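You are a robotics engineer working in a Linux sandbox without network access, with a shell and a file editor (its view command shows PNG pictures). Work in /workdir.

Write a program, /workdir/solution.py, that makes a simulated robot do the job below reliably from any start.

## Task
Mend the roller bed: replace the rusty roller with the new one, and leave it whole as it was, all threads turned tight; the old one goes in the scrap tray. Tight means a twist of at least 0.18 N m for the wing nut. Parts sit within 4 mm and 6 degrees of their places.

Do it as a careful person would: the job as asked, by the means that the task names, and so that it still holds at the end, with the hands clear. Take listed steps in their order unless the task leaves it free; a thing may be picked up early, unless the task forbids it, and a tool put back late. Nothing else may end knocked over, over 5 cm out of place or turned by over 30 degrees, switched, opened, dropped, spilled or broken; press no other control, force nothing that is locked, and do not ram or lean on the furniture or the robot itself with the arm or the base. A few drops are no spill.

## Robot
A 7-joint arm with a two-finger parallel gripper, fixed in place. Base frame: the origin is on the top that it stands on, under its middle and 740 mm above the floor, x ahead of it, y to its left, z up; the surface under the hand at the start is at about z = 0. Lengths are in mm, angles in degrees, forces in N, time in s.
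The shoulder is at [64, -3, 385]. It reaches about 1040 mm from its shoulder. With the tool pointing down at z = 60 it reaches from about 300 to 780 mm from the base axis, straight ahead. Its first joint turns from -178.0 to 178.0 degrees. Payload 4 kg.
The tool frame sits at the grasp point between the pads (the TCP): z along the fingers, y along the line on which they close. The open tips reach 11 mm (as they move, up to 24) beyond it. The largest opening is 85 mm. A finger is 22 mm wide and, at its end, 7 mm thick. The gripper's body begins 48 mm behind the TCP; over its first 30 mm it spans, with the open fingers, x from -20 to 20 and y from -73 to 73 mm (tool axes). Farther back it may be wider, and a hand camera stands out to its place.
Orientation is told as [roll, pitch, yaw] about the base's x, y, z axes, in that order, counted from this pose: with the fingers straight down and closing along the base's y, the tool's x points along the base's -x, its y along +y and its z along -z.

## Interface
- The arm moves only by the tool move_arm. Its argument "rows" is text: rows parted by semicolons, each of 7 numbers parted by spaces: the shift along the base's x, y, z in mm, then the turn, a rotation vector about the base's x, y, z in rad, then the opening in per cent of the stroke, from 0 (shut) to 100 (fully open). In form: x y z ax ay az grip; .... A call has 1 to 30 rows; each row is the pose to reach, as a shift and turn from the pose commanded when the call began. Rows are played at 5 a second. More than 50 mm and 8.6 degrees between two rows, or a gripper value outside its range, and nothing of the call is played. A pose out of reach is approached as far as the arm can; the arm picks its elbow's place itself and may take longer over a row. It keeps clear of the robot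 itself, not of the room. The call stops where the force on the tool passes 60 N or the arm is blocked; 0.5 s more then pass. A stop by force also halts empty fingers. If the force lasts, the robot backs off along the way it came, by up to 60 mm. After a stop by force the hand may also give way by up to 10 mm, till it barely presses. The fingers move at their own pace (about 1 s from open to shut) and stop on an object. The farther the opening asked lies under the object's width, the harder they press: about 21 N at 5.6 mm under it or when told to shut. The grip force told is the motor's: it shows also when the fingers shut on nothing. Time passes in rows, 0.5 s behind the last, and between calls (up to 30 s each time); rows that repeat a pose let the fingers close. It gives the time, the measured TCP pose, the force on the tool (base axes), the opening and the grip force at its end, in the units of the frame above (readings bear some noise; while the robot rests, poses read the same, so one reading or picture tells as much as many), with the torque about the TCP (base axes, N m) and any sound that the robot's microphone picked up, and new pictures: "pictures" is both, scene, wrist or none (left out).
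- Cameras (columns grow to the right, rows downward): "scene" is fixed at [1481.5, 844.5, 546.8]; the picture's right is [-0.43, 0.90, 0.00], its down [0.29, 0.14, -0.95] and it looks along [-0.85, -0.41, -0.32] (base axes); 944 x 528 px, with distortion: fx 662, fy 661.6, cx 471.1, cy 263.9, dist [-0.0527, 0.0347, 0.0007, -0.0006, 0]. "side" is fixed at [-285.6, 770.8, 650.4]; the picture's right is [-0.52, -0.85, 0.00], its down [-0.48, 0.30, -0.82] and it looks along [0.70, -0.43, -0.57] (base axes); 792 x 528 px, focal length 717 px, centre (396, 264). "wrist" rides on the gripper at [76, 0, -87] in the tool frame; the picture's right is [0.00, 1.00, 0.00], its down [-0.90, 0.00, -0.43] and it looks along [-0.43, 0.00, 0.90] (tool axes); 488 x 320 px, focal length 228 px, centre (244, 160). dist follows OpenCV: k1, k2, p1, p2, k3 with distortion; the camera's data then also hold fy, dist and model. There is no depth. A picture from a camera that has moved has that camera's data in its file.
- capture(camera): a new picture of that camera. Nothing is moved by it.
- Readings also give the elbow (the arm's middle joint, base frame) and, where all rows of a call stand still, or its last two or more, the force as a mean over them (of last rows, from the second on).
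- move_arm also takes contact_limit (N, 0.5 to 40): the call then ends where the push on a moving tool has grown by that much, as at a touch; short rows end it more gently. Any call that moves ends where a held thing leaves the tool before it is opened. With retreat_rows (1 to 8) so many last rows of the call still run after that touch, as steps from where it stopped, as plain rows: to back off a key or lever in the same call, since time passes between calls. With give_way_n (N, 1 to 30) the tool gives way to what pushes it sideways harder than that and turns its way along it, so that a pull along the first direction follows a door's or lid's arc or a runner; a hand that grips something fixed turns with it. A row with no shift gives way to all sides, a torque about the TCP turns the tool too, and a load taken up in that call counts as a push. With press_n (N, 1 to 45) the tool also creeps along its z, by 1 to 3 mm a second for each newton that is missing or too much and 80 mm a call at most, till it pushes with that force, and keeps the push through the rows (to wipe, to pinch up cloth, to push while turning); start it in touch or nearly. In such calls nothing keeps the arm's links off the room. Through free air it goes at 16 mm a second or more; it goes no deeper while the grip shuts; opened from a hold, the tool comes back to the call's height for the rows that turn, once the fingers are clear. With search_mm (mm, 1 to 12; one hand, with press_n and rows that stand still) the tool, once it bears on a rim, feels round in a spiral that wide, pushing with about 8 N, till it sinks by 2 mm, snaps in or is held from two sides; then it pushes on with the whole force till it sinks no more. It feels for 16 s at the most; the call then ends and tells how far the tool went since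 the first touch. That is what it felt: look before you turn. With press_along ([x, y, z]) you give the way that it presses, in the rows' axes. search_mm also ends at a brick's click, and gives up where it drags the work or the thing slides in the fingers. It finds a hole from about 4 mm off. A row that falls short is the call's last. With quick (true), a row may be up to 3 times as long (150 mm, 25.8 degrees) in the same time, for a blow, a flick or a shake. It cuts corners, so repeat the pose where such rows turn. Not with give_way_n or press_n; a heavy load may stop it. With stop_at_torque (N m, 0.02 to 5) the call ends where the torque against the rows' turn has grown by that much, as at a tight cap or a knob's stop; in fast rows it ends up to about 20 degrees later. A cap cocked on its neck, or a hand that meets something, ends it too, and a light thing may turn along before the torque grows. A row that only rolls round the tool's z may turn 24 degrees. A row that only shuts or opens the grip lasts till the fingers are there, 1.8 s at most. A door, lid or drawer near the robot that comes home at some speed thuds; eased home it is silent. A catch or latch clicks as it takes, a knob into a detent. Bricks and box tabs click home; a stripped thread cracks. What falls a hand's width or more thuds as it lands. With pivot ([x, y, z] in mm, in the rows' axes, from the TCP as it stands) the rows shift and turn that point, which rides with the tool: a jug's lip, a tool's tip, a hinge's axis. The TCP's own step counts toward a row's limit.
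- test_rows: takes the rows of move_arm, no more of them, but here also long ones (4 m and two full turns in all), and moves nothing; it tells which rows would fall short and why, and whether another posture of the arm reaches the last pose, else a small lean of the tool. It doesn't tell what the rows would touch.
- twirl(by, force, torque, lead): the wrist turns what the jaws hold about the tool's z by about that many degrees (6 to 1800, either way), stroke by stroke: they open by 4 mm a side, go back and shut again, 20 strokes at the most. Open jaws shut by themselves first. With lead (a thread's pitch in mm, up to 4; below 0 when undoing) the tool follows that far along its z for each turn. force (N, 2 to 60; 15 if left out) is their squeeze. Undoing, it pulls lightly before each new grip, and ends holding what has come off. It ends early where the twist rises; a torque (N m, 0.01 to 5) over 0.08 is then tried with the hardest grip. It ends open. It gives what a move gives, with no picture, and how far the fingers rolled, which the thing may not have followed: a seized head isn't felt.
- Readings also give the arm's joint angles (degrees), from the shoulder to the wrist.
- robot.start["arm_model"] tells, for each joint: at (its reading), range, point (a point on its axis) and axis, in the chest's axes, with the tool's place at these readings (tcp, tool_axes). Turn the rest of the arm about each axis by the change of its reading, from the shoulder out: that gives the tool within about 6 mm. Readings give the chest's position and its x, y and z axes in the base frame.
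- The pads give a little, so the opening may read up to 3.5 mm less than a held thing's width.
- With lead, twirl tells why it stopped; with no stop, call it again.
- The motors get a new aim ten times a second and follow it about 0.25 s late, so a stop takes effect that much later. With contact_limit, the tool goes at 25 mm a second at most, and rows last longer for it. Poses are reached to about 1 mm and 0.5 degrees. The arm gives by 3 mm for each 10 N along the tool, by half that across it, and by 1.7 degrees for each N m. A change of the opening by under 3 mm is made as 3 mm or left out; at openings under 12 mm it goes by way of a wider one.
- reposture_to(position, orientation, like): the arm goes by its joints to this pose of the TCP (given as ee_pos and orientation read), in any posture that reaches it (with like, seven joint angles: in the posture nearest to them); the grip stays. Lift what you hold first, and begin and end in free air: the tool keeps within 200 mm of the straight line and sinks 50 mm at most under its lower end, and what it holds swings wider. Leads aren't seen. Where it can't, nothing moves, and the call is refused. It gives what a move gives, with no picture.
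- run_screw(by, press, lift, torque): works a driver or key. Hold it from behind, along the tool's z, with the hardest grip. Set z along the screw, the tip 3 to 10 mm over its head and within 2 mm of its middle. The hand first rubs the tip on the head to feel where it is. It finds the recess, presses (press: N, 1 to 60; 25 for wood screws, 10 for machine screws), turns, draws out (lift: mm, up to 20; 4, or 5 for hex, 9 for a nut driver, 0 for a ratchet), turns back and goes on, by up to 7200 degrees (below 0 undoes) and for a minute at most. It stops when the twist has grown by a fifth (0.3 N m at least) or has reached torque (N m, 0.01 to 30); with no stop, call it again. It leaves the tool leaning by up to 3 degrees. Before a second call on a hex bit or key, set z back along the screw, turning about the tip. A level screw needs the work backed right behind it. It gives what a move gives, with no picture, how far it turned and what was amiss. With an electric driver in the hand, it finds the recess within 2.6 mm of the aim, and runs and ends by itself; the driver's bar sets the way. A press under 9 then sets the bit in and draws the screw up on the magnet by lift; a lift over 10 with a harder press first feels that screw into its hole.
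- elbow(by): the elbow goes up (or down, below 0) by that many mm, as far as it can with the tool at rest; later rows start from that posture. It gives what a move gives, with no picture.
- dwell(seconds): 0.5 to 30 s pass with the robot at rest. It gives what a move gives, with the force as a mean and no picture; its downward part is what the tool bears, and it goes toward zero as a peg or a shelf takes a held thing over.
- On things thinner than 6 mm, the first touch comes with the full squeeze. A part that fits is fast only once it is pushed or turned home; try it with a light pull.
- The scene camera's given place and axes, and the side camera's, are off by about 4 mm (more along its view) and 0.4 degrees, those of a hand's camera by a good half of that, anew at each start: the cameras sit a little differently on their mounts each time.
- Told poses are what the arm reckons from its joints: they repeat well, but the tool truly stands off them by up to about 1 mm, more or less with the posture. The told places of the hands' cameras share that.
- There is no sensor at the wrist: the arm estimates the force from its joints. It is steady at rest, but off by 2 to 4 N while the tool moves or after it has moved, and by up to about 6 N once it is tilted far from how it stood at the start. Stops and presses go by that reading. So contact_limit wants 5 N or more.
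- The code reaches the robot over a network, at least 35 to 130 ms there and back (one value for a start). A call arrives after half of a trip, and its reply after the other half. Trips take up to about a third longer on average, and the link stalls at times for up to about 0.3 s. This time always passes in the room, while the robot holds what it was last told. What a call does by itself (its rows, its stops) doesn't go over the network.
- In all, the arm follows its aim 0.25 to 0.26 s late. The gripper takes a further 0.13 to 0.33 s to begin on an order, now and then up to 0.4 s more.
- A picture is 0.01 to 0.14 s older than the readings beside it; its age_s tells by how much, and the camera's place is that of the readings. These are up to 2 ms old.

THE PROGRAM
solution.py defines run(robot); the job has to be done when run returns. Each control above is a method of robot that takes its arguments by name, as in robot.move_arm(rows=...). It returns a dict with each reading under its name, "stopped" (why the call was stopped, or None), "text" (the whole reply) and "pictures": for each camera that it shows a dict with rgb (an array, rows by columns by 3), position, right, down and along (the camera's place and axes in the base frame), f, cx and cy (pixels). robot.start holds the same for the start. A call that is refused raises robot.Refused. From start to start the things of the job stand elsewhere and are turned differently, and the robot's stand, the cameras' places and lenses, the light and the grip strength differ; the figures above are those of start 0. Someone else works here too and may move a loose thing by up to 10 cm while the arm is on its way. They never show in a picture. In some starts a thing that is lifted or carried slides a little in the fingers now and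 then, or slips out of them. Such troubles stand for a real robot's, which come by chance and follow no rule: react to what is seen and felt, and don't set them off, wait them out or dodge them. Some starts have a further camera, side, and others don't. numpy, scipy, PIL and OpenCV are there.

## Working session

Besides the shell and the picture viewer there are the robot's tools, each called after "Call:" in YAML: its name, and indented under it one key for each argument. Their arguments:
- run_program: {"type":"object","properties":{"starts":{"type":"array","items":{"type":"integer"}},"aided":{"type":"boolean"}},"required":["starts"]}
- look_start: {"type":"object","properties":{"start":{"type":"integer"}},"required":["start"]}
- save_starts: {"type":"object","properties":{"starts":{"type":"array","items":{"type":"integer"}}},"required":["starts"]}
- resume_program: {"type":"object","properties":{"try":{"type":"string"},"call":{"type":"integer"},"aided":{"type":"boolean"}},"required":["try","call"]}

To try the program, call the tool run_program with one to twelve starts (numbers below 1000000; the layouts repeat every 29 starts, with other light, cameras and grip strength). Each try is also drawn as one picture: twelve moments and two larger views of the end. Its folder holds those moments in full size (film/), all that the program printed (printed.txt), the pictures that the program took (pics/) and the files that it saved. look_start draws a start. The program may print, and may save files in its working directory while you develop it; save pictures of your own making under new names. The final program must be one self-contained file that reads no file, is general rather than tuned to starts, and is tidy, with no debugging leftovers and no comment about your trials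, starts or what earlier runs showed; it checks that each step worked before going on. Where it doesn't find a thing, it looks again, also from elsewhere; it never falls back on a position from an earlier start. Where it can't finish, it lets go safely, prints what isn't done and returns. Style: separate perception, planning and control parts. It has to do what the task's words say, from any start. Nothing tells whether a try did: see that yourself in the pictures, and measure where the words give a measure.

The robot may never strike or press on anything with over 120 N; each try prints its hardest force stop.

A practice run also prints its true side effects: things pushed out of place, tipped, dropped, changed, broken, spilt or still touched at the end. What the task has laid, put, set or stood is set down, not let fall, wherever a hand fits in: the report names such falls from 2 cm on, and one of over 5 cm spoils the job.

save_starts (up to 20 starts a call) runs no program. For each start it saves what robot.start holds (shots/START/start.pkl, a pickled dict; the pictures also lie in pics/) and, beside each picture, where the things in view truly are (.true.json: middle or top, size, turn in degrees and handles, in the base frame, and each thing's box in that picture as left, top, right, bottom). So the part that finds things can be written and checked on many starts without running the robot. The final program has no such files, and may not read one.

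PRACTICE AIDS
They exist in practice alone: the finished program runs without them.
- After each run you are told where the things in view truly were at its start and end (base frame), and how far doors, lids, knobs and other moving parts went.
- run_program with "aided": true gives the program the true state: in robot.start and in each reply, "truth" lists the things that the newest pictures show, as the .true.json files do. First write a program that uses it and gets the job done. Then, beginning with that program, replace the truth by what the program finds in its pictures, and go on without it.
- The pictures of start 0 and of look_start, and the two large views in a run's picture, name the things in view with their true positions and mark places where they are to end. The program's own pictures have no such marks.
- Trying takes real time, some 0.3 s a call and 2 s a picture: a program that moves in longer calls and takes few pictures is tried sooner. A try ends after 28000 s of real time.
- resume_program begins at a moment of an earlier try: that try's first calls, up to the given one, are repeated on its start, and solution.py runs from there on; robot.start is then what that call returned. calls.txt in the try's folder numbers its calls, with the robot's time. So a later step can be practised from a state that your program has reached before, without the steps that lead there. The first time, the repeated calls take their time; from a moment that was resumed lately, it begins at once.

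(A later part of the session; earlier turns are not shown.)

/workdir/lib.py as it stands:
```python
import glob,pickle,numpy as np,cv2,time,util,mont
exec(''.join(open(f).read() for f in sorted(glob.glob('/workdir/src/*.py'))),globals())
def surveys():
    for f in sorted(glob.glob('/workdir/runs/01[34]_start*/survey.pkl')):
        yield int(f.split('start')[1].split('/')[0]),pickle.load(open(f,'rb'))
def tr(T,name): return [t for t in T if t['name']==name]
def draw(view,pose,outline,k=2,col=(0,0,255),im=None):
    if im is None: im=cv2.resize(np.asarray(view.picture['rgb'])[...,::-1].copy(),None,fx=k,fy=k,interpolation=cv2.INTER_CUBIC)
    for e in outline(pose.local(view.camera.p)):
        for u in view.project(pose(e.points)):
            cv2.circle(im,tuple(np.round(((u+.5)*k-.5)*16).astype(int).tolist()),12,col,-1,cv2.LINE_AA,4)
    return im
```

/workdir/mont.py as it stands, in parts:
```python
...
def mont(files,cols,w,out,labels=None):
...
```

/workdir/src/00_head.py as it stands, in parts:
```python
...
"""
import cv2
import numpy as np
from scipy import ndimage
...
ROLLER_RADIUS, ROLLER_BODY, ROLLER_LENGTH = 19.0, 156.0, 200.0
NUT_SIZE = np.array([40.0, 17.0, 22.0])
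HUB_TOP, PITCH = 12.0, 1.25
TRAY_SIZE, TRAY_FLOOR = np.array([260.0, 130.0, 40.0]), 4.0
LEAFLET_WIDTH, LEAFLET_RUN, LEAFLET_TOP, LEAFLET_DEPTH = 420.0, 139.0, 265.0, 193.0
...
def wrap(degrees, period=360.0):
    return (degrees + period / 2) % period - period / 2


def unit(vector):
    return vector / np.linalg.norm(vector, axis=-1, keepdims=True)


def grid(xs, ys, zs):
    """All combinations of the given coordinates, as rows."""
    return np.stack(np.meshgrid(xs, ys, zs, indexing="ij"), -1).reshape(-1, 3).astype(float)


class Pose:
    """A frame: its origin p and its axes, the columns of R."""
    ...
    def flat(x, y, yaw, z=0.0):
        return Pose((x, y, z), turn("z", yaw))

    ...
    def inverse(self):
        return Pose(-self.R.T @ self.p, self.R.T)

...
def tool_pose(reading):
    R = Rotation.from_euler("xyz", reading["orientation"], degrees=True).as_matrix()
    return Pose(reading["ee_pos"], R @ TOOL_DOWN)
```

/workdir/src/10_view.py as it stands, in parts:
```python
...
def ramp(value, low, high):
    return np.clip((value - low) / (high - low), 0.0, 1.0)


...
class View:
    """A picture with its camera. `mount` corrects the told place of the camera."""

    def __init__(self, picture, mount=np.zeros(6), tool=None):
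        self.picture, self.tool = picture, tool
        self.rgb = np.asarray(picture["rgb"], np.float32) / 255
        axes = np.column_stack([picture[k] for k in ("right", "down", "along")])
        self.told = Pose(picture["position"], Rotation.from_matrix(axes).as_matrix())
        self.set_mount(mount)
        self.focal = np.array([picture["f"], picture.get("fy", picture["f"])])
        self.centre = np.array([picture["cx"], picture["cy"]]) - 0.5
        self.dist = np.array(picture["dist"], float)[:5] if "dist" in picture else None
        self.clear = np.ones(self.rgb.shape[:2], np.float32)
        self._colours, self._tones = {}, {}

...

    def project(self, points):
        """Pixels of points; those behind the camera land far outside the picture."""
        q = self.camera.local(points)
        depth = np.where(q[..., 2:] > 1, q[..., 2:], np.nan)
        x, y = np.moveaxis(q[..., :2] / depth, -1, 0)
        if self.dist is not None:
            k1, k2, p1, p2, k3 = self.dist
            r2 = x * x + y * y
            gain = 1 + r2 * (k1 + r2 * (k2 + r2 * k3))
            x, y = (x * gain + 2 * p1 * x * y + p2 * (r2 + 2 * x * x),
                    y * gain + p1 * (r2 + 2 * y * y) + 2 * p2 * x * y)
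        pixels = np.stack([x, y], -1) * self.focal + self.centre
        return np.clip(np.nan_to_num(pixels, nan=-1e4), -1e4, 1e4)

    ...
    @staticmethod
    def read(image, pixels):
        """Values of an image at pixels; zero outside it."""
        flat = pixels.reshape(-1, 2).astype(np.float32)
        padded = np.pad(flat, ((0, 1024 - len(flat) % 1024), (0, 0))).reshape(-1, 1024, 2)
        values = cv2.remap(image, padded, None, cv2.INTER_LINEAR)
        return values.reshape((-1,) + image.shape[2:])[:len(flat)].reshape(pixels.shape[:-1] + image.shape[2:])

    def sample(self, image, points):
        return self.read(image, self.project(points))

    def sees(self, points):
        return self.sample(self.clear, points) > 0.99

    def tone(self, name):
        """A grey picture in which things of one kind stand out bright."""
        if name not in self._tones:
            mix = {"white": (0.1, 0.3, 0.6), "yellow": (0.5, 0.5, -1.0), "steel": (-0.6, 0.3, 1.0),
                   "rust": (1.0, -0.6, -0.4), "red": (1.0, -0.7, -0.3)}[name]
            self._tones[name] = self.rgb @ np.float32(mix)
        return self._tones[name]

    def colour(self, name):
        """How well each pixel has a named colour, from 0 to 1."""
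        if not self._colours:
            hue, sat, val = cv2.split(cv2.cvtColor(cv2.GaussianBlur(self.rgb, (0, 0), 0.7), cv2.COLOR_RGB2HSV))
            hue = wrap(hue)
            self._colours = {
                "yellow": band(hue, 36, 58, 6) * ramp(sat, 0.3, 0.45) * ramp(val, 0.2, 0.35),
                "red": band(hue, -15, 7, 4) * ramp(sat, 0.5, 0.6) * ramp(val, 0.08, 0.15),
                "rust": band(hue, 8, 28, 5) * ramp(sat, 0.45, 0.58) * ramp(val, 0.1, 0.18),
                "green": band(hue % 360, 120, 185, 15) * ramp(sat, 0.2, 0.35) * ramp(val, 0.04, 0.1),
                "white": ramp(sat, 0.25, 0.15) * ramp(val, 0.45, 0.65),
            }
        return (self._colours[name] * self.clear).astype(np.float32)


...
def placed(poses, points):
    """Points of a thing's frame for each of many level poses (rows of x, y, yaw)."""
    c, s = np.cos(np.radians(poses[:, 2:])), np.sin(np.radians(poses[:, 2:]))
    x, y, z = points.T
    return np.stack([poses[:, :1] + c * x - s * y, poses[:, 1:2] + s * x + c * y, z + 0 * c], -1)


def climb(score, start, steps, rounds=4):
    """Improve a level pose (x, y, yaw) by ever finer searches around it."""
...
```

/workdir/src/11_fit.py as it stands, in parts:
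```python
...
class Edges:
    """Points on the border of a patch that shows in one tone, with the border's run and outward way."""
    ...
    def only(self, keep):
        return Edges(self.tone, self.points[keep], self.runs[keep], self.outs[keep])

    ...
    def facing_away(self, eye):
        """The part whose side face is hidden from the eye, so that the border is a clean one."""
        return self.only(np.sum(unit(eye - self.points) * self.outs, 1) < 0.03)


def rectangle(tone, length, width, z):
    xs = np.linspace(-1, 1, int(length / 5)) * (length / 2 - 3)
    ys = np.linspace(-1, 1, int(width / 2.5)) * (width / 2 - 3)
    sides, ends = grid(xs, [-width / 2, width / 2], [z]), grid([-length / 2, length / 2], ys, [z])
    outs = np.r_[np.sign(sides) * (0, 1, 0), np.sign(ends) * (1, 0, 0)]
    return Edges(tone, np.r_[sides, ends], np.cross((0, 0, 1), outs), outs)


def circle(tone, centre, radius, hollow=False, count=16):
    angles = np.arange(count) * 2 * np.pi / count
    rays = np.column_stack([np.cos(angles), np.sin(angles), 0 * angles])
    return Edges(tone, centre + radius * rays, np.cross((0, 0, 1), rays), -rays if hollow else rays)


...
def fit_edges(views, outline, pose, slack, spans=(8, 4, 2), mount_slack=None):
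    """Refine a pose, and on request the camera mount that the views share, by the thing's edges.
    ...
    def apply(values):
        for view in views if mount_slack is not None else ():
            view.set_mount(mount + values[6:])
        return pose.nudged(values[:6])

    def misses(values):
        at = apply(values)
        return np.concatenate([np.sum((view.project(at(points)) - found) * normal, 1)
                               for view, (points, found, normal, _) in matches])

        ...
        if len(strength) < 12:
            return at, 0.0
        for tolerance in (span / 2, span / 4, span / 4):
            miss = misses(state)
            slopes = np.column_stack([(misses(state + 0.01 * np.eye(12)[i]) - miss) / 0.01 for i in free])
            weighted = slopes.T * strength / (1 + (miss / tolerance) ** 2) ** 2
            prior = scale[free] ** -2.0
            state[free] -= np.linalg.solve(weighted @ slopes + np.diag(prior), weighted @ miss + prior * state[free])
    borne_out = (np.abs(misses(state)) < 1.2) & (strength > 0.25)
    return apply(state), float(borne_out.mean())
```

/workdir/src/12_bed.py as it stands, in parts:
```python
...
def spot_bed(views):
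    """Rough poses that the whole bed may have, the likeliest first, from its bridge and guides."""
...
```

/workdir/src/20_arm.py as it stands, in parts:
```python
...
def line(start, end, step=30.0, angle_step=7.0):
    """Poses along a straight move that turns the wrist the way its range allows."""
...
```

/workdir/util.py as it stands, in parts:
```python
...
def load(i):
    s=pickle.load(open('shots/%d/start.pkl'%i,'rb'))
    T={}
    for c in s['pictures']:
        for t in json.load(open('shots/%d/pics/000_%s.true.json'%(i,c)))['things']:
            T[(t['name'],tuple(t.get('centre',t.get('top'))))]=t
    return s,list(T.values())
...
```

```bash
cd /workdir && sed -i 's/^PIN_X, STUD_TOP = .*/PIN_X, STUD_TOP = 132.5, 127.0/; s/^GUIDE_HOLES, BRIDGE_HOLE = .*/GUIDE_HOLES, BRIDGE_HOLE = (4.5, 4.5), 4.5/' src/00_head.py
python3 - <<'E'
s=open('/workdir/src/00_head.py').read()
s+='''

class Box:
    """A box between two corners of a frame."""

    def __init__(self, low, high, frame=Pose()):
        self.low, self.high, self.frame = np.minimum(low, high) * 1.0, np.maximum(low, high) * 1.0, frame

    @staticmethod
    def standing(length, width, top, x=0.0, y=0.0, foot=0.0):
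        return Box((x - length / 2, y - width / 2, foot), (x + length / 2, y + width / 2, top))

    def moved(self, pose):
        return Box(self.low, self.high, pose @ self.frame)

    def corners(self):
        return self.frame(grid(*zip(self.low, self.high)))

    def skin(self, step):
        """Points all over the surface."""
        points = grid(*[np.linspace(a, b, 2 + int((b - a) / step)) for a, b in zip(self.low, self.high)])
        return self.frame(points[np.any(np.isclose(points, self.low) | np.isclose(points, self.high), 1)])

    def distance(self, points):
        """How far points are outside; negative inside."""
        local = self.frame.local(points)
        over = np.maximum(self.low - local, local - self.high)
        return np.linalg.norm(np.maximum(over, 0), axis=-1) + np.minimum(over.max(-1), 0)


def tip_reach(opening):
    """How far the finger tips stand beyond the TCP."""
    return float(np.interp(opening, (0, 24, 38, 50, 68, 85), (24, 24, 22.5, 20.5, 16.5, 11)))


def finger_boxes(opening):
    """The fingers and their links, in the tool's frame."""
    half, tip = opening / 2, tip_reach(opening)
    boxes = [Box((-20, -70, -95), (20, 70, tip - 62))]
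    for side in (-1, 1):
        boxes += [Box((-11, side * half, tip - 14), (11, side * (half + 8), tip)),
                  Box((-11, side * half, tip - 38), (11, side * (half + 14), tip - 14)),
                  Box((-18, side * (half + 1), tip - 62), (18, side * (half + 31), tip - 38))]
    return boxes
'''
open('/workdir/src/00_head.py','w').write(s)
E
cat > t4.py <<'E'
from lib import *
import json
np.set_printoptions(precision=1,suppress=True,linewidth=200)
S=dict(surveys())[8]
vs=[View(d['pic']) for d in S['data']]
def tri(obs):
    return least_squares(lambda P:np.concatenate([vs[k].project(P)-(np.array(u)*488/600) for k,u in obs]),[200,0,50])
r=tri([(0,(181,128)),(1,(306,224)),(2,(420,115)),(3,(462,157)),(4,(306,291)),(5,(145,173))]);print(r.x,r.fun)
r=tri([(0,(49,281)),(1,(435,338))]);print(r.x,r.fun)
r=tri([(1,(220,303)),(2,(502,221))]);print(r.x,r.fun)
def lp(f):
    p=json.load(open(f+'.json')); p['rgb']=cv2.imread(f+'.png')[...,::-1].copy(); return p
CAM=Pose((76,0,-87),np.array([[0,1,0],[-.903,0,-.43],[-.43,0,.903]]).T)
ims=[]
for p,w in ((S['data'][0]['pic'],85),(lp('runs/008_start0/pics/284_wrist'),24),(lp('runs/008_start0/pics/264_wrist'),50)):
    v=View(p); T=v.told@CAM.inverse()
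    im=cv2.resize((np.asarray(p['rgb'])[...,::-1]/255.)**.5*255,None,fx=2,fy=2).astype(np.uint8)
    for b in finger_boxes(w):
        cv2.polylines(im,[cv2.convexHull((v.project(T(b.corners()))*2+.5).astype(np.int32))],True,(0,255,0))
    ims.append(im)
ims.append(util.load(8)[0]['pictures']['scene']['rgb'][...,::-1].copy())
mont.mont(ims,2,800,'v/a.png')
E
python3 t4.py
```

```text
[116.9 210.8  59.7] [-0.1  1.  -0.3  0.6  0.2  0.4 -1.7 -0.4  0.3 -0.1 -1.2 -0.1]
[ 102.2 -215.8   37.1] [ 1.3 -2.2  1.4  2.5]
[-85.9 218.6  93.9] [ 0.4 -0.6  0.3  0.5]
```

View /workdir/v/a.png

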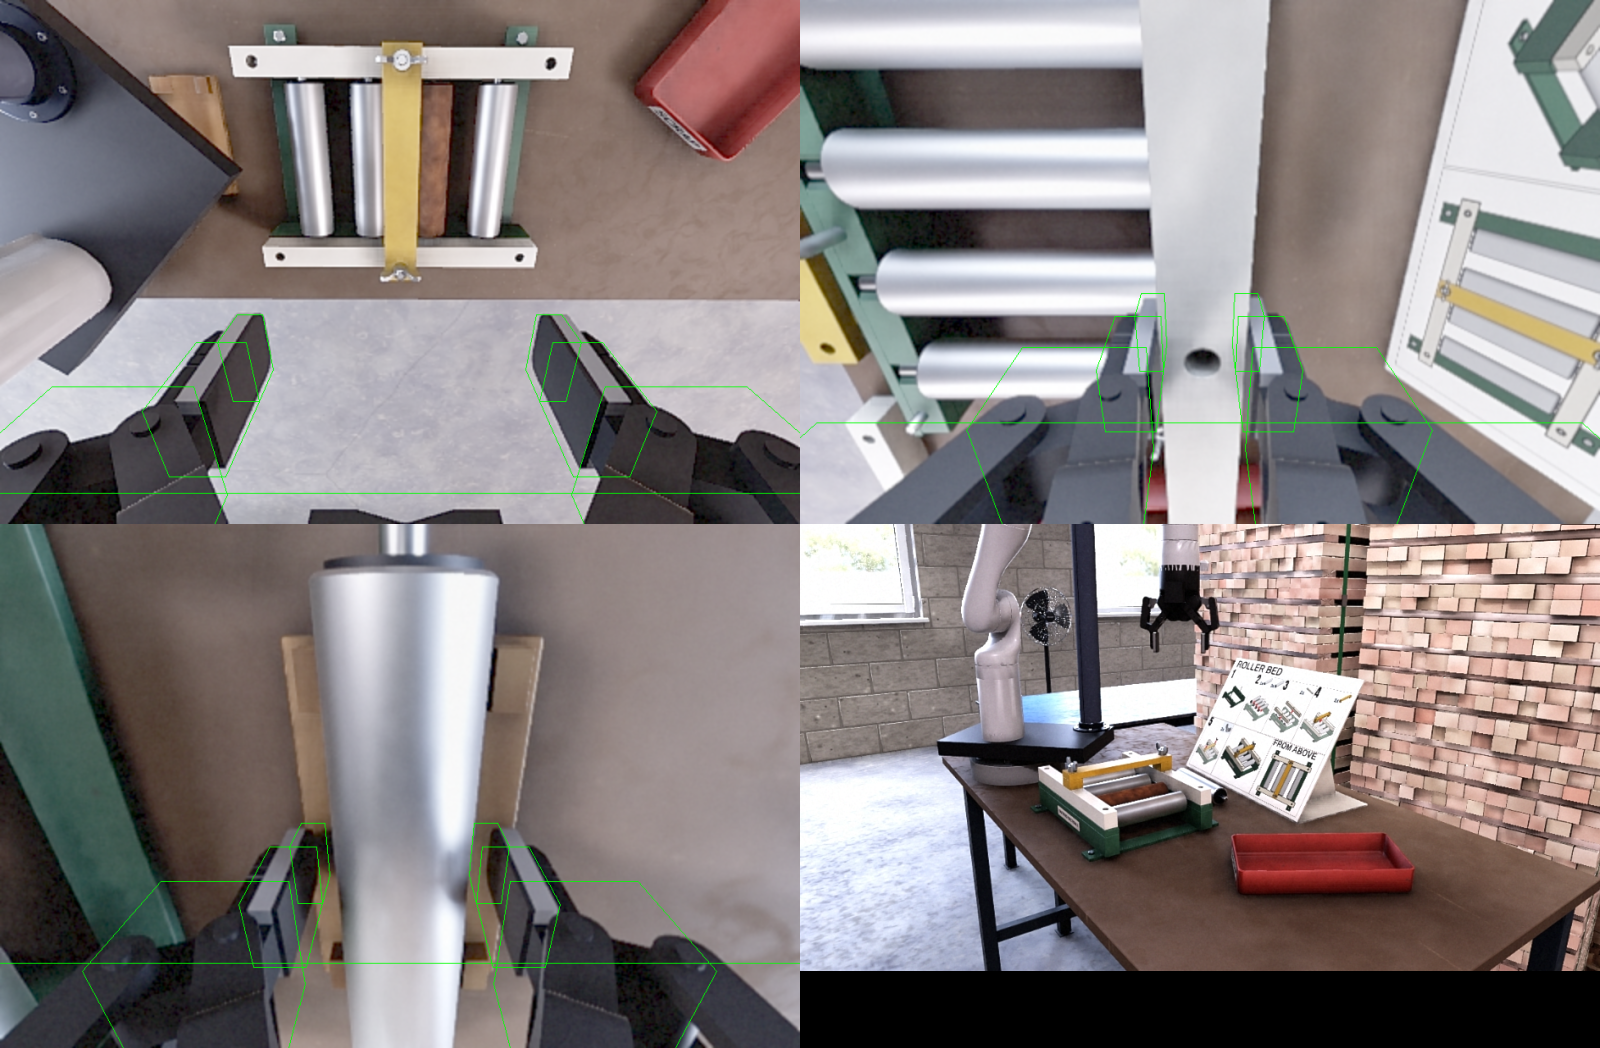

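```bash
cd /workdir && python3 - <<'E'
s=open('/workdir/src/10_view.py').read()
s=s.replace('''    """A picture with its camera. `mount` corrects the told place of the camera."""

    def __init__(self, picture, mount=np.zeros(6), tool=None):
        self.picture, self.tool = picture, tool''','''    """A picture with its camera. `mount` corrects the told place of the camera."""

    def __init__(self, picture, mount=np.zeros(6)):
        self.picture = picture''')
s=s.replace('''    def project(self, points):''','''    def mask(self, boxes):
        """Leave out the parts of the picture that these boxes cover."""
        for box in boxes:
            cv2.fillConvexPoly(self.clear, cv2.convexHull(np.round(self.project(box.corners())).astype(np.int32)), 0)
        self._colours = {}
        return self

    def project(self, points):''')
open('/workdir/src/10_view.py','w').write(s)
E
cat >> lib.py <<'E'
def sview(d,mount=np.zeros(6)):
    T=tool_pose(d['reading'])
    return View(d['pic'],mount).mask([b.moved(T) for b in finger_boxes(d['reading']['gripper_width'])])
import os
def fitted():
    if os.path.exists('/workdir/v/fitted.pkl'): F=pickle.load(open('/workdir/v/fitted.pkl','rb'))
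    else: F={}
    for i,S in surveys():
        if i not in F:
            vs=[sview(d) for d in S['data']]
            r1,q1=fit_edges(vs[:1],bed_outline,spot_bed(vs[:1])[0],(10,10,0,0,0,5))
            p,q=fit_edges(vs,bed_outline,r1,(5,5,1,.2,.2,2),mount_slack=(2.5,2.5,2.5,.3,.3,.3))
            F[i]=(p.p,p.R,vs[0].mount); pickle.dump(F,open('/workdir/v/fitted.pkl','wb'))
        T=util.load(i)[1]; p=Pose(*F[i][:2])
        if p.local(tr(T,'rusty roller')[0]['centre'])[0]<0: p=p@Pose.flat(0,0,180)
        yield i,S,[sview(d,F[i][2]) for d in S['data']],p,T
E
cat > t5.py <<'E'
from lib import *
np.set_printoptions(precision=2,suppress=True,linewidth=200)
ims=[]
for i,S,vs,bed,T in fitted():
    def feat(P):
        out=[]
        for v in vs[:3]:
            w=np.median(v.sample(v.rgb,bed(grid([-110,-80,80,110],[-95,95],[82]))),0)
            c=v.sample(v.rgb,bed(P))[v.sees(bed(P))]/w+1e-3
            out.append(np.c_[np.log(c[:,0]/c[:,2]),c[:,0]])
        out=np.concatenate(out); return np.r_[np.percentile(out[:,0],[10,50,90]),np.percentile(out[:,1],[10,50,90])] if len(out) else 0
    print(i,'tab',feat(grid(range(-300,300,10),[-190,-180,-170],[0])),'floor',feat(grid(range(-300,300,10),[-300,-250,-220],[0])),'wood',feat(grid([-250,-215],[-20,0,20,40,60],[6])))
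    X,Y=np.meshgrid(np.arange(-500,560,3.),np.arange(460,-300,-3.)); P=bed(np.stack([X,Y,0*X],-1))
    best=np.full(X.shape,-9.);im=np.zeros(X.shape+(3,))
    for v in vs[:3]:
        c=v.sample(v.rgb,P); s=np.where(v.sees(P),np.log((c[...,0]+.02)/(c[...,2]+.02)),-9); s=np.where(c[...,0]>2.5*c[...,1],-8,s)
        im[s>best]=c[s>best]; best=np.maximum(best,s)
    ims.append((im[...,::-1]**.7*255).astype(np.uint8))
mont.mont(ims,4,420,'v/a.png')
E
python3 t5.py
```

```text
19 tab [0.32 0.37 0.4  0.33 0.38 0.43] floor [-0.16 -0.11 -0.07  0.59  0.64  0.7 ] wood [-0.13  0.5   1.33  0.18  0.46  0.8 ]
9 tab [0.33 0.38 0.44 0.31 0.35 0.4 ] floor [-0.17 -0.12 -0.09  0.58  0.63  0.68] wood [0.78 0.87 0.95 0.47 0.53 0.6 ]
10 tab [0.36 0.42 0.46 0.29 0.33 0.38] floor [-0.13 -0.08 -0.05  0.51  0.56  0.61] wood [-0.13  0.62  1.76  0.16  0.44  0.76]
12 tab [0.35 0.39 0.43 0.28 0.32 0.37] floor [-0.2  -0.15 -0.11  0.54  0.59  0.63] wood [0.84 0.9  0.98 0.4  0.48 0.57]
15 tab [0.35 0.4  0.45 0.29 0.32 0.41] floor [-0.2  -0.15 -0.11  0.59  0.65  0.71] wood [0.82 0.94 1.04 0.41 0.5  0.6 ]
17 tab [0.3  0.37 0.4  0.35 0.4  0.43] floor [-0.16 -0.11 -0.07  0.59  0.63  0.67] wood [-0.1   0.49  1.3   0.2   0.47  0.85]
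2 tab [0.3  0.35 0.42 0.29 0.34 0.4 ] floor [-0.16 -0.13 -0.1   0.51  0.56  0.61] wood [-0.11  0.59  1.57  0.15  0.44  0.76]
20 tab [0.31 0.35 0.4  0.31 0.34 0.42] floor [-0.18 -0.15 -0.12  0.63  0.67  0.72] wood [-0.15  0.79  0.89  0.23  0.56  0.92]
21 tab [0.35 0.41 0.47 0.3  0.35 0.39] floor [-0.14 -0.09 -0.06  0.54  0.59  0.64] wood [0.66 0.7  0.74 0.4  0.57 0.73]
23 tab [0.35 0.39 0.42 0.32 0.34 0.42] floor [-0.13 -0.09 -0.06  0.63  0.68  0.73] wood [0.75 0.83 0.9  0.43 0.54 0.66]
24 tab [0.34 0.4  0.44 0.31 0.35 0.4 ] floor [-0.16 -0.11 -0.07  0.56  0.61  0.65] wood [0.92 1.   1.08 0.36 0.48 0.56]
8 tab [0.35 0.42 0.48 0.28 0.31 0.41] floor [-0.18 -0.13 -0.09  0.57  0.62  0.67] wood [-0.36  0.3   0.96  0.04  0.13  0.5 ]
```

View /workdir/v/a.png

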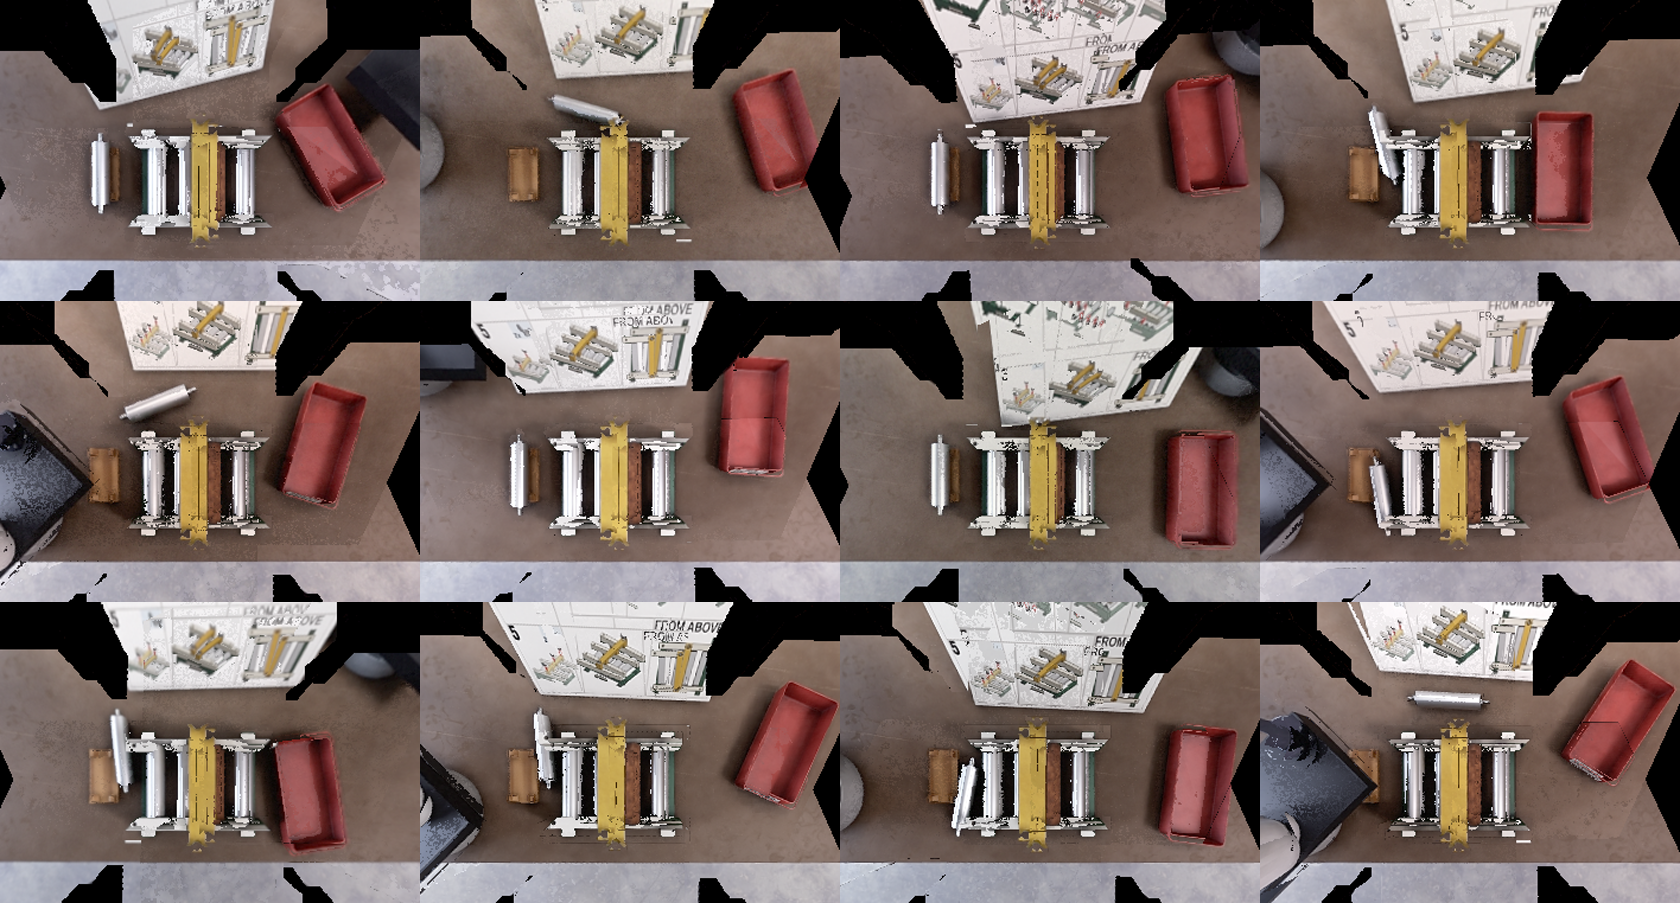

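```bash
cd /workdir
python3 - <<'E'
s=open('/workdir/src/11_fit.py').read()
s=s.replace('''    borne_out = (np.abs(misses(state)) < 1.2) & (strength > 0.25)
    return apply(state), float(borne_out.mean())
''','''    borne_out = (np.abs(misses(state)) < 1.3) & (strength > 0.25)
    groups = np.split(borne_out, np.cumsum([len(match[0]) for _, match in matches])[:-1])
    shares = [group.mean() for group in groups if len(group) >= 5]
    return apply(state), float(np.mean(shares)) if len(shares) > 1 else 0.0


def spot(views, outline, centres, z, tolerance, period=180.0, count=4):
    """The level poses near the given centres whose outline, seen from above, best fits the pictures."""
    groups = [edges for edges in outline(np.array([0.0, 0.0, 1e5])) if len(edges.points)]
    points, outs = (np.concatenate([getattr(edges, name) for edges in groups]) for name in ("points", "outs"))
    points = points + (0, 0, z)

    def score(poses, step, most):
        some = np.unique(np.linspace(0, len(points) - 1, most).astype(int))
        inner, outer = placed(poses, points[some] - step * outs[some]), placed(poses, points[some] + step * outs[some])
        total = 0
        for view in views:
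            image = view.tone_in_sight(groups[0].tone)
            fall = view.sample(image, inner) - view.sample(image, outer)
            total += np.nan_to_num(ramp(fall, 0.02, 0.15) - 0.35).mean(1)
        return total

    swing = np.degrees(tolerance / np.linalg.norm(points[:, :2], axis=1).max())
    yaws = np.arange(0, period, 1.5 * swing)
    poses = np.column_stack([np.repeat(centres[:, :2], len(yaws), 0), np.tile(yaws, len(centres))])
    scores = np.concatenate([score(poses[i:i + 4000], tolerance, 32) for i in range(0, len(poses), 4000)])
    found = []
    while len(found) < count and scores.max() > 0:
        start = poses[np.argmax(scores)]
        scores[np.linalg.norm(poses[:, :2] - start[:2], axis=1) < 3 * tolerance] = 0
        start, _ = climb(lambda p: score(p, 0.6 * tolerance, 120), start, np.array([tolerance, tolerance, swing]) / 2, 2)
        found.append(climb(lambda p: score(p, 0.3 * tolerance, 120), start, np.array([tolerance, tolerance, swing]) / 4, 2))
    return [Pose.flat(*pose, z) for pose, _ in sorted(found, key=lambda f: -f[1])]


def disc(centre, radius, step):
    """Level grid points around a centre."""
    offsets = np.arange(-radius, radius + 1, step)
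    points = grid(offsets, offsets, [0])
    return points[np.linalg.norm(points, axis=1) <= radius] + (centre[0], centre[1], 0)
''')
s=s.replace('''def circle(''','''def circle(''')
open('/workdir/src/11_fit.py','w').write(s)
s=open('/workdir/src/10_view.py').read()
s=s.replace('''    def colour(self, name):''','''    def tone_in_sight(self, name):
        """The same, but not a number wherever the picture is masked or ends."""
        image = np.where(self.clear > 0, self.tone(name), np.float32(np.nan))
        image[[0, -1]] = image[:, [0, -1]] = np.nan
        return image

    def colour(self, name):''')
s=s.replace('''    def read(image, pixels):
        """Values of an image at pixels; zero outside it."""''','''    def read(image, pixels):
        """Values of an image at pixels; those of its border outside it."""''')
s=s.replace("values = cv2.remap(image, padded, None, cv2.INTER_LINEAR)","values = cv2.remap(image, padded, None, cv2.INTER_LINEAR, borderMode=cv2.BORDER_REPLICATE)")
s=s.replace('''        self.clear = np.ones(self.rgb.shape[:2], np.float32)
''','''        self.clear = np.pad(np.ones(np.subtract(self.rgb.shape[:2], 2), np.float32), 1)
''')
s=s.replace('''        image = np.where(self.clear > 0, self.tone(name), np.float32(np.nan))
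        image[[0, -1]] = image[:, [0, -1]] = np.nan
        return image
''','''        return np.where(self.clear > 0, self.tone(name), np.float32(np.nan))
''')
s=s.replace('''    def mask(self, boxes):
        """Leave out the parts of the picture that these boxes cover."""
        for box in boxes:
            cv2.fillConvexPoly(self.clear, cv2.convexHull(np.round(self.project(box.corners())).astype(np.int32)), 0)
        self._colours = {}
        return self
''','''    def without(self, boxes):
        """This view less the parts that the boxes cover."""
        view = copy.copy(self)
        view.clear = self.clear.copy()
        for box in boxes:
            points = box.skin(40)
            points = points[self.camera.local(points)[:, 2] > 10]
            if len(points):
                cv2.fillConvexPoly(view.clear, cv2.convexHull(np.round(self.project(points)).astype(np.int32)), 0)
        return view
''')
open('/workdir/src/10_view.py','w').write(s)
s=open('/workdir/src/00_head.py').read()
s=s.replace("import cv2\n","import copy\n\nimport cv2\n")
open('/workdir/src/00_head.py','w').write(s)
E
sed -i 's/\.mask(\[/.without([/' lib.py
cat > src/13_shapes.py <<'E'


def roller_outline(eye):
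    """The two sides of a roller and the near halves of its end rims. Its frame lies under its middle."""
    axis = np.array([0.0, 0.0, ROLLER_RADIUS])
    toward = np.arctan2(eye[1], eye[2] - ROLLER_RADIUS)
    graze = np.arccos(min(1.0, ROLLER_RADIUS / np.hypot(eye[1], eye[2] - ROLLER_RADIUS)))

    def rays(angles):
        return np.column_stack([0 * angles, np.sin(angles), np.cos(angles)])

    along = grid(np.linspace(-1, 1, 24) * (ROLLER_BODY / 2 - 4), [0], [0])
    outline = [Edges("steel", axis + along + ROLLER_RADIUS * ray, (1, 0, 0), ray)
               for ray in rays(toward + graze * np.array([-1, 1]))]
    arc = rays(toward + np.linspace(-0.7, 0.7, 12) * graze)
    return outline + [Edges("steel", axis + ROLLER_RADIUS * arc + (end * ROLLER_BODY / 2, 0, 0),
                            np.cross((1, 0, 0), arc), (end, 0, 0)) for end in (-1, 1)]


def nut_outline(eye):
    """The ring on top of the hub and the tips of the wings."""
    ring = circle("white", (0, 0, HUB_TOP), HUB_RADIUS, count=24)
    tips = grid([-16.5, -15.5, -14.5, -13.5, 13.5, 14.5, 15.5, 16.5], [-WING_HALF, WING_HALF], [NUT_SIZE[2] - 0.5])
    return [ring.only(np.abs(ring.points[:, 1]) > 2.5), circle("white", (0, 0, HUB_TOP), BORE_RADIUS, hollow=True),
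            Edges("white", tips, (1, 0, 0), np.sign(tips) * (0, 1, 0))]


def tray_outline(eye):
    rim = rectangle("red", *TRAY_SIZE).facing_away(eye)
    rim = rim.only(np.any(np.abs(rim.points[:, :2]) < TRAY_SIZE[:2] / 2 - 15, 1))
    return [rim.only(np.abs(rim.outs[:, axis]) > 0.5) for axis in (0, 1)]


def leaflet_outline(eye):
    """The foot and the lower sides of the sheet. Its frame lies at the middle of its foot, y to its back."""
    slope = unit(np.array([0.0, LEAFLET_RUN, LEAFLET_TOP]))
    foot = Edges("white", grid(np.linspace(-0.48, 0.48, 40) * LEAFLET_WIDTH, [0], [2]), (1, 0, 0), (0, -1, 0))
    return [foot] + [Edges("white", np.outer(np.linspace(10, 200, 20), slope) + (side * LEAFLET_WIDTH / 2, 0, 0),
                           slope, (side, 0, 0)) for side in (-1, 1)]
E
sed -i 's/^HUB_TOP, PITCH = .*/HUB_TOP, HUB_RADIUS, BORE_RADIUS, WING_HALF, PITCH = 12.0, 6.8, 3.5, 1.9, 1.25/' src/00_head.py
cat > t6.py <<'E'
from lib import *
np.set_printoptions(precision=1,suppress=True,linewidth=200)
ims=[]
def err(p,t,off=0,per=180): return np.r_[p.p[:2]-t['centre'][:2],p.p[2]-t['foot_top_z'][0],wrap(p.yaw-t['yaw']-off,per)]
for i,S,vs,bed,T in fitted():
    t0=time.time()
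    bedbox=[Box.standing(300,214,82).moved(bed),Box.standing(32,216,134).moved(bed)]
    W=[v.without(bedbox) for v in vs]
    c=spot(W[:3],tray_outline,disc(bed.p,560,25),0,20); t1=time.time()
    tray,q=fit_edges(W[:6],tray_outline,c[0],(10,10,0,0,0,5)); e1=err(tray,tr(T,'scrap tray')[0],90)
    c=spot(W[:3],leaflet_outline,disc(bed.p,450,25),0,20,360); t2=time.time()
    lf,q2=fit_edges(W[:6],leaflet_outline,c[0],(10,10,0,0,0,5)); e2=err(lf@Pose((0,96.5,0)),tr(T,'leaflet')[0],0,360)
    c=spot(W[:3],roller_outline,disc(bed.p,450,14),0,11); t3=time.time()
    R=[fit_edges(W,roller_outline,x,(8,8,8,0,3,5)) for x in c]
    r,q3=max(R,key=lambda x:x[1]); t=tr(T,'new roller')[0]
    print(i,'tray',e1,round(q,2),'leaf',e2,round(q2,2),'roller',err(r,t,90)[[0,1,3]],round(r.p[2]+19-t['centre'][2],1),np.array([x[1] for x in R])*100,np.diff([t0,t1,t2,t3,time.time()]))
    if i in(12,24,8):
        for k in (0,2):
            im=draw(vs[k],tray,tray_outline); draw(vs[k],lf,leaflet_outline,im=im); draw(vs[k],r,roller_outline,im=im); ims.append(im)
mont.mont(ims,2,800,'v/a.png')
E
python3 t6.py
```

```text
Traceback (most recent call last):
  File "/workdir/t6.py", line 12, in <module>
    lf,q2=fit_edges(W[:6],leaflet_outline,c[0],(10,10,0,0,0,5)); e2=err(lf@Pose((0,96.5,0)),tr(T,'leaflet')[0],0,360)
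                                                                                            ~~~~~~~~~~~~~~~^^^
IndexError: list index out of range
```

```bash
cd /workdir && sed -i "s/        T=util.load(i)\[1\]; p=Pose/        T=util.load(i)[1]+[t for d in S['data'] for t in d['truth']]; p=Pose/" lib.py && python3 t6.py
```

```text
19 tray [ 0.3 -0.2  0.  -0.1] 1.0 leaf [ 0.9 -1.7  0.  -0. ] 0.96 roller [ 1.8  0.2 -0.1] -2.2 [89.8 39.1 46.1 26.1] [0.4 1.  0.8 0.5]
9 tray [-1.3 -0.6  0.   0.1] 1.0 leaf [-1.4  0.7  0.   0.2] 1.0 roller [-0.2 -0.1 -0.1] -0.7 [84.1 46.3 39.2 33. ] [0.4 0.6 0.6 0.5]
10 tray [ 0.7  1.3  0.  -0.1] 1.0 leaf [ 0.2 -0.7  0.   0.1] 1.0 roller [ 1.5 -0.2  0.1] -1.5 [84.9 49.6 52.5 34.7] [0.3 0.6 0.6 0.5]
12 tray [-1.2 -0.4  0.  -0. ] 1.0 leaf [-1.   1.3  0.   0.3] 1.0 roller [ 1.1 -0.7  0.9] 0.9 [89.4 48.5 52.7 40.6] [0.4 0.5 0.7 0.4]
15 tray [-0.8  0.1  0.  -0.2] 1.0 leaf [-3.3  1.5  0.   0.3] 1.0 roller [-1.8  1.1  0.3] -1.2 [78.9 41.7 46.8 26.3] [0.3 0.6 0.6 0.4]
17 tray [ 2.8 -0.8  0.   0.1] 1.0 leaf [ 0.1 -0.4  0.  -0.3] 1.0 roller [ 1.  -0.7 -0. ] -0.9 [94.2 42.3 43.4 42.6] [0.4 0.7 0.6 0.5]
2 tray [ 1.8 -1.6  0.   0.1] 0.97 leaf [ 1.1 -1.7  0.   0. ] 0.99 roller [ 2.5 -0.3  0.1] -1.1 [88.5 88.3 38.8 50.7] [0.4 0.6 0.7 0.4]
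20 tray [-0.8  1.3  0.   0.4] 1.0 leaf [-2.   1.1  0.  -0.5] 1.0 roller [ 0.7  1.9 -0.4] 1.6 [96.7 41.8 44.6 45.6] [0.3 0.7 0.7 0.4]
21 tray [-0.2 -1.7  0.   0.3] 0.97 leaf [-1.4  0.2  0.  -0.4] 1.0 roller [ 0.3  0.5 -0.2] -0.8 [84.1 44.8 40.6 38.1] [0.3 0.6 0.6 0.4]
23 tray [-3.2  0.6  0.   0.5] 1.0 leaf [ 1.1  1.3  0.  -0.7] 0.99 roller [0.3 0.3 0.8] 0.1 [88.5 45.2 51.9 29.1] [0.3 0.6 0.6 0.4]
24 tray [-0.1  1.7  0.   0.1] 1.0 leaf [0.4 2.8 0.  0.5] 1.0 roller [ 1.1  1.7 -0.1] 0.3 [100.   48.3  48.2  42.5] [0.3 0.7 0.7 0.4]
8 tray [1.3 0.5 0.  0.2] 1.0 leaf [-1.7  1.5  0.  -0.1] 1.0 roller [ 0.7  0.9 -0.1] -0.1 [91.9 47.3 50.4 48.2] [0.3 0.6 0.8 0.5]
```

View /workdir/v/a.png

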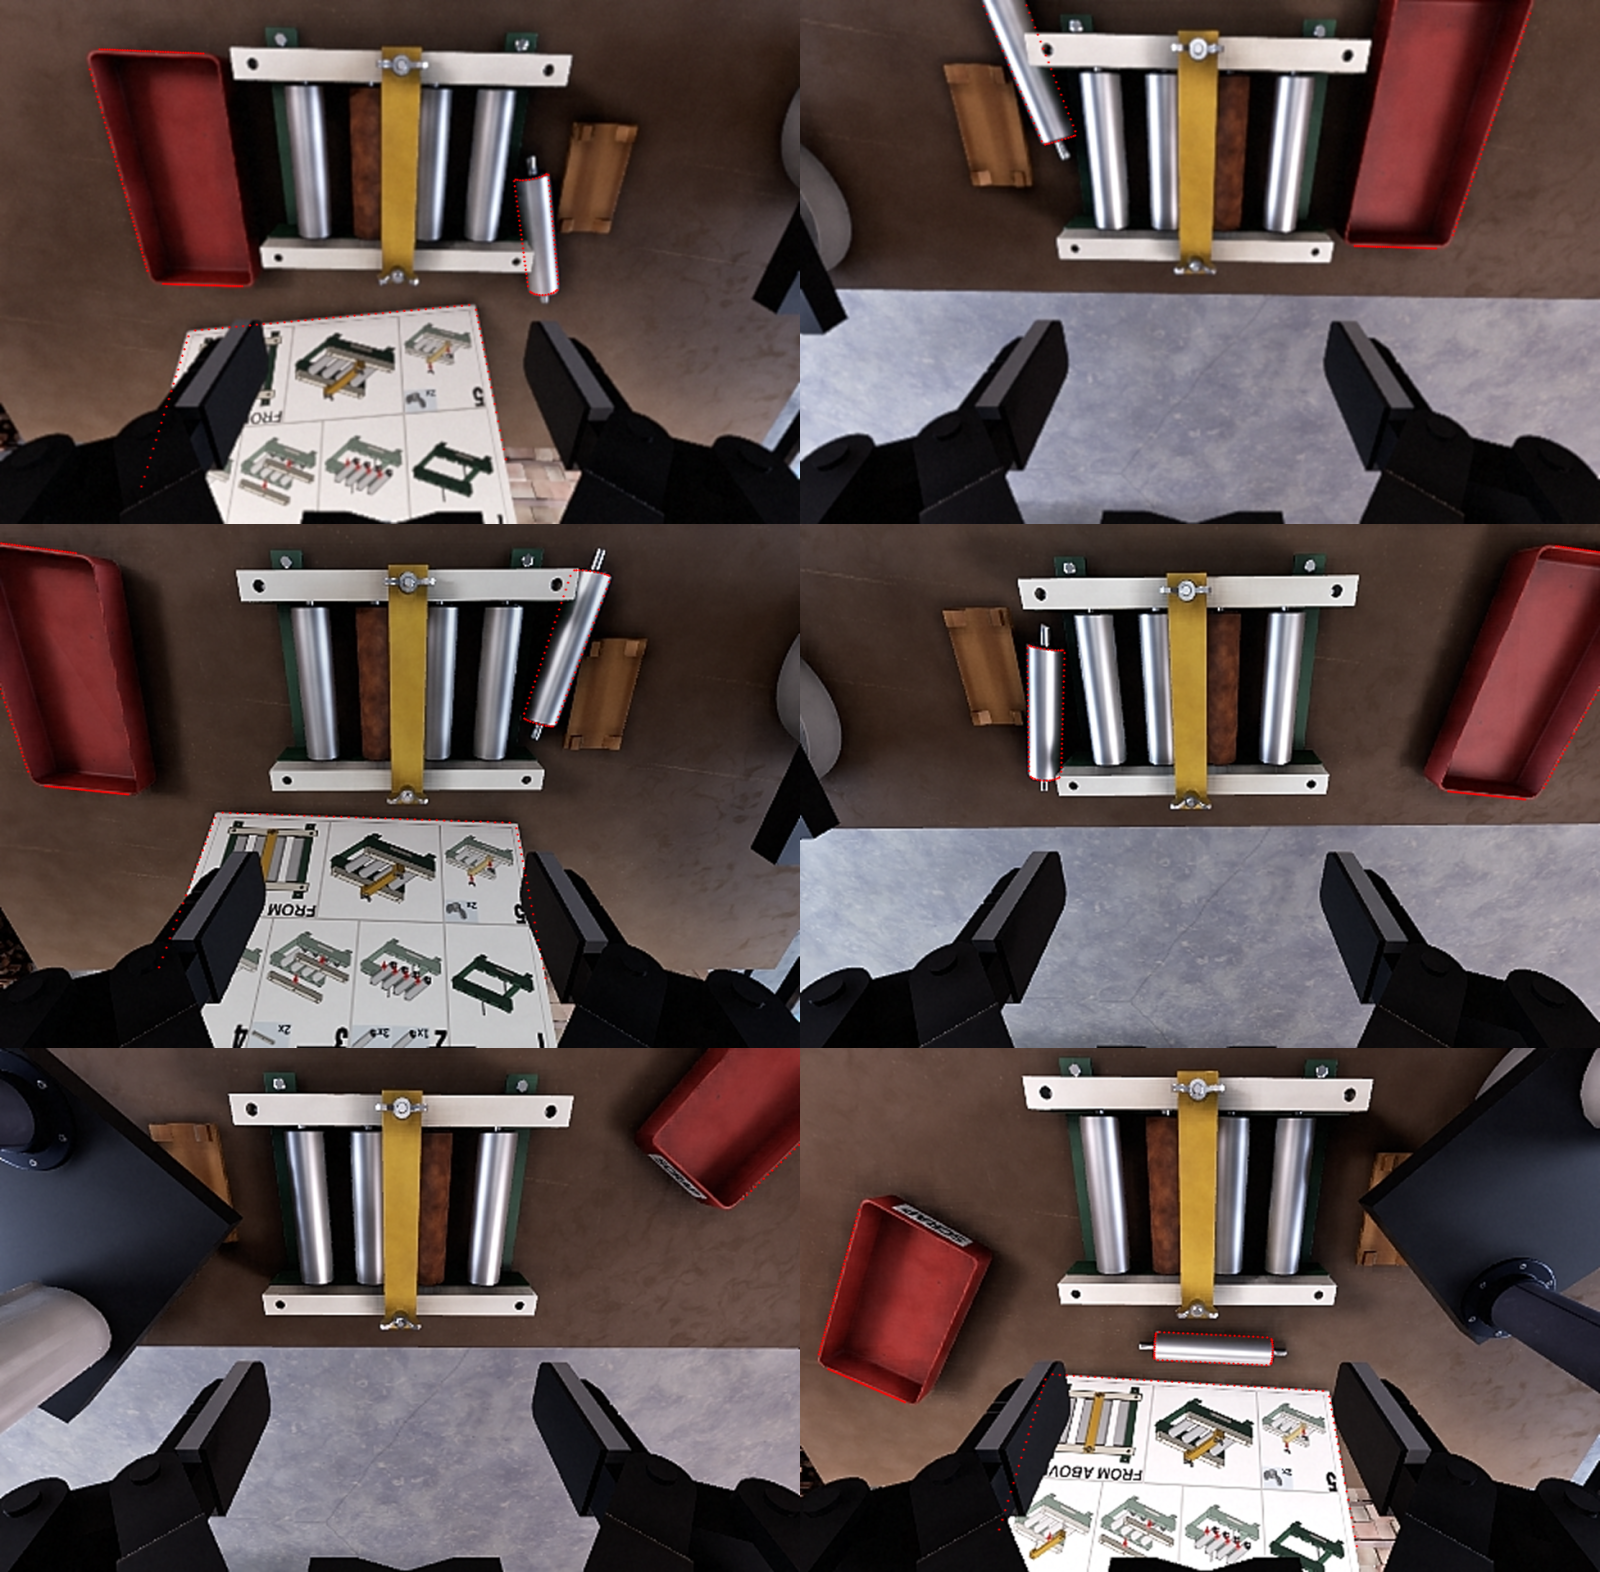

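```bash
cd /workdir && cat >> src/00_head.py <<'E'


def hand_boxes(opening):
    """The fingers, the gripper's body, the hand camera and the wrist."""
    return finger_boxes(opening) + [Box((-42, -45, -150), (42, 45, -75)), Box((35, -28, -125), (105, 28, -76)),
                                    Box((-85, -50, -230), (50, 50, -140)), Box((-55, -55, -365), (55, 55, -230))]
E
cat > t7.py <<'E'
from lib import *
import json
def boxdraw(im,v,boxes,T,k,o=(0,0),col=(0,255,0)):
    for b in boxes:
        c=(v.project(T(b.corners()))+.5-o)*k
        for a in range(8):
            for d in (1,2,4):
                if a&d==0: cv2.line(im,tuple(c[a].astype(int).tolist()),tuple(c[a|d].astype(int).tolist()),col,1)
if __name__=='__main__':
  ims=[]
  for i in range(40):
    s,T=util.load(i)
    for c in ('side','scene'):
        if c not in s['pictures']: continue
        v=View(s['pictures'][c]); t=tool_pose(s); d=t.local(v.camera.p); u=v.project(t((0,0,-100)))
        r=np.linalg.norm(d)
        if r<1000 and 100<u[1]<400 and 100<u[0]<v.rgb.shape[1]-100:
            h=int(140*v.focal[0]/r); o=np.round(u-h).astype(int); 
            if o.min()<0: continue
            k=400/(2*h); im=cv2.resize((v.rgb[o[1]:o[1]+2*h,o[0]:o[0]+2*h,::-1]**.55*255).astype(np.uint8),(400,400),interpolation=cv2.INTER_CUBIC)
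            boxdraw(im,v,hand_boxes(85)[-4:-1],t,k,o); ims.append((r,im,'%d %.0f'%(i,np.degrees(np.arctan2(d[1],d[0])))))
  ims.sort(key=lambda x:x[0]); ims=ims[:8]
  mont.mont([x[1] for x in ims],4,400,'v/a.png',[x[2] for x in ims])
E
python3 t7.py
```

```text
(no output)
```

View /workdir/v/a.png

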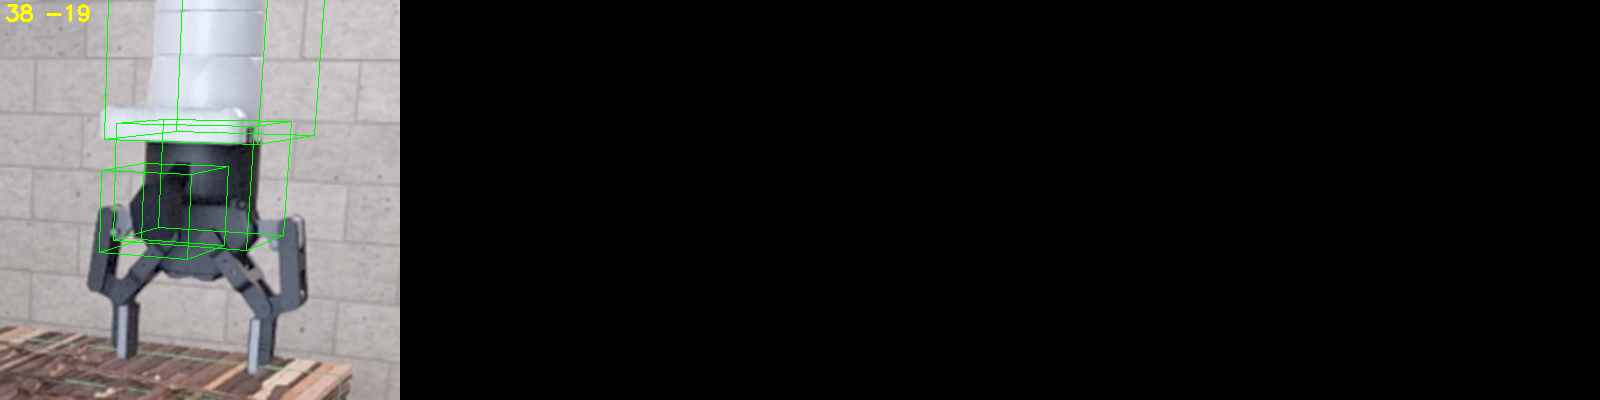

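```bash
cd /workdir && sed -i 's/if r<1000 and 100<u\[1\]<400 and 100<u\[0\]<v.rgb.shape\[1\]-100:/if r<1400 and 40<u[1]<450 and 100<u[0]<v.rgb.shape[1]-100:/; s/if o.min()<0: continue/o=np.maximum(o,0)/' t7.py && python3 t7.py
```

```text
(no output)
```

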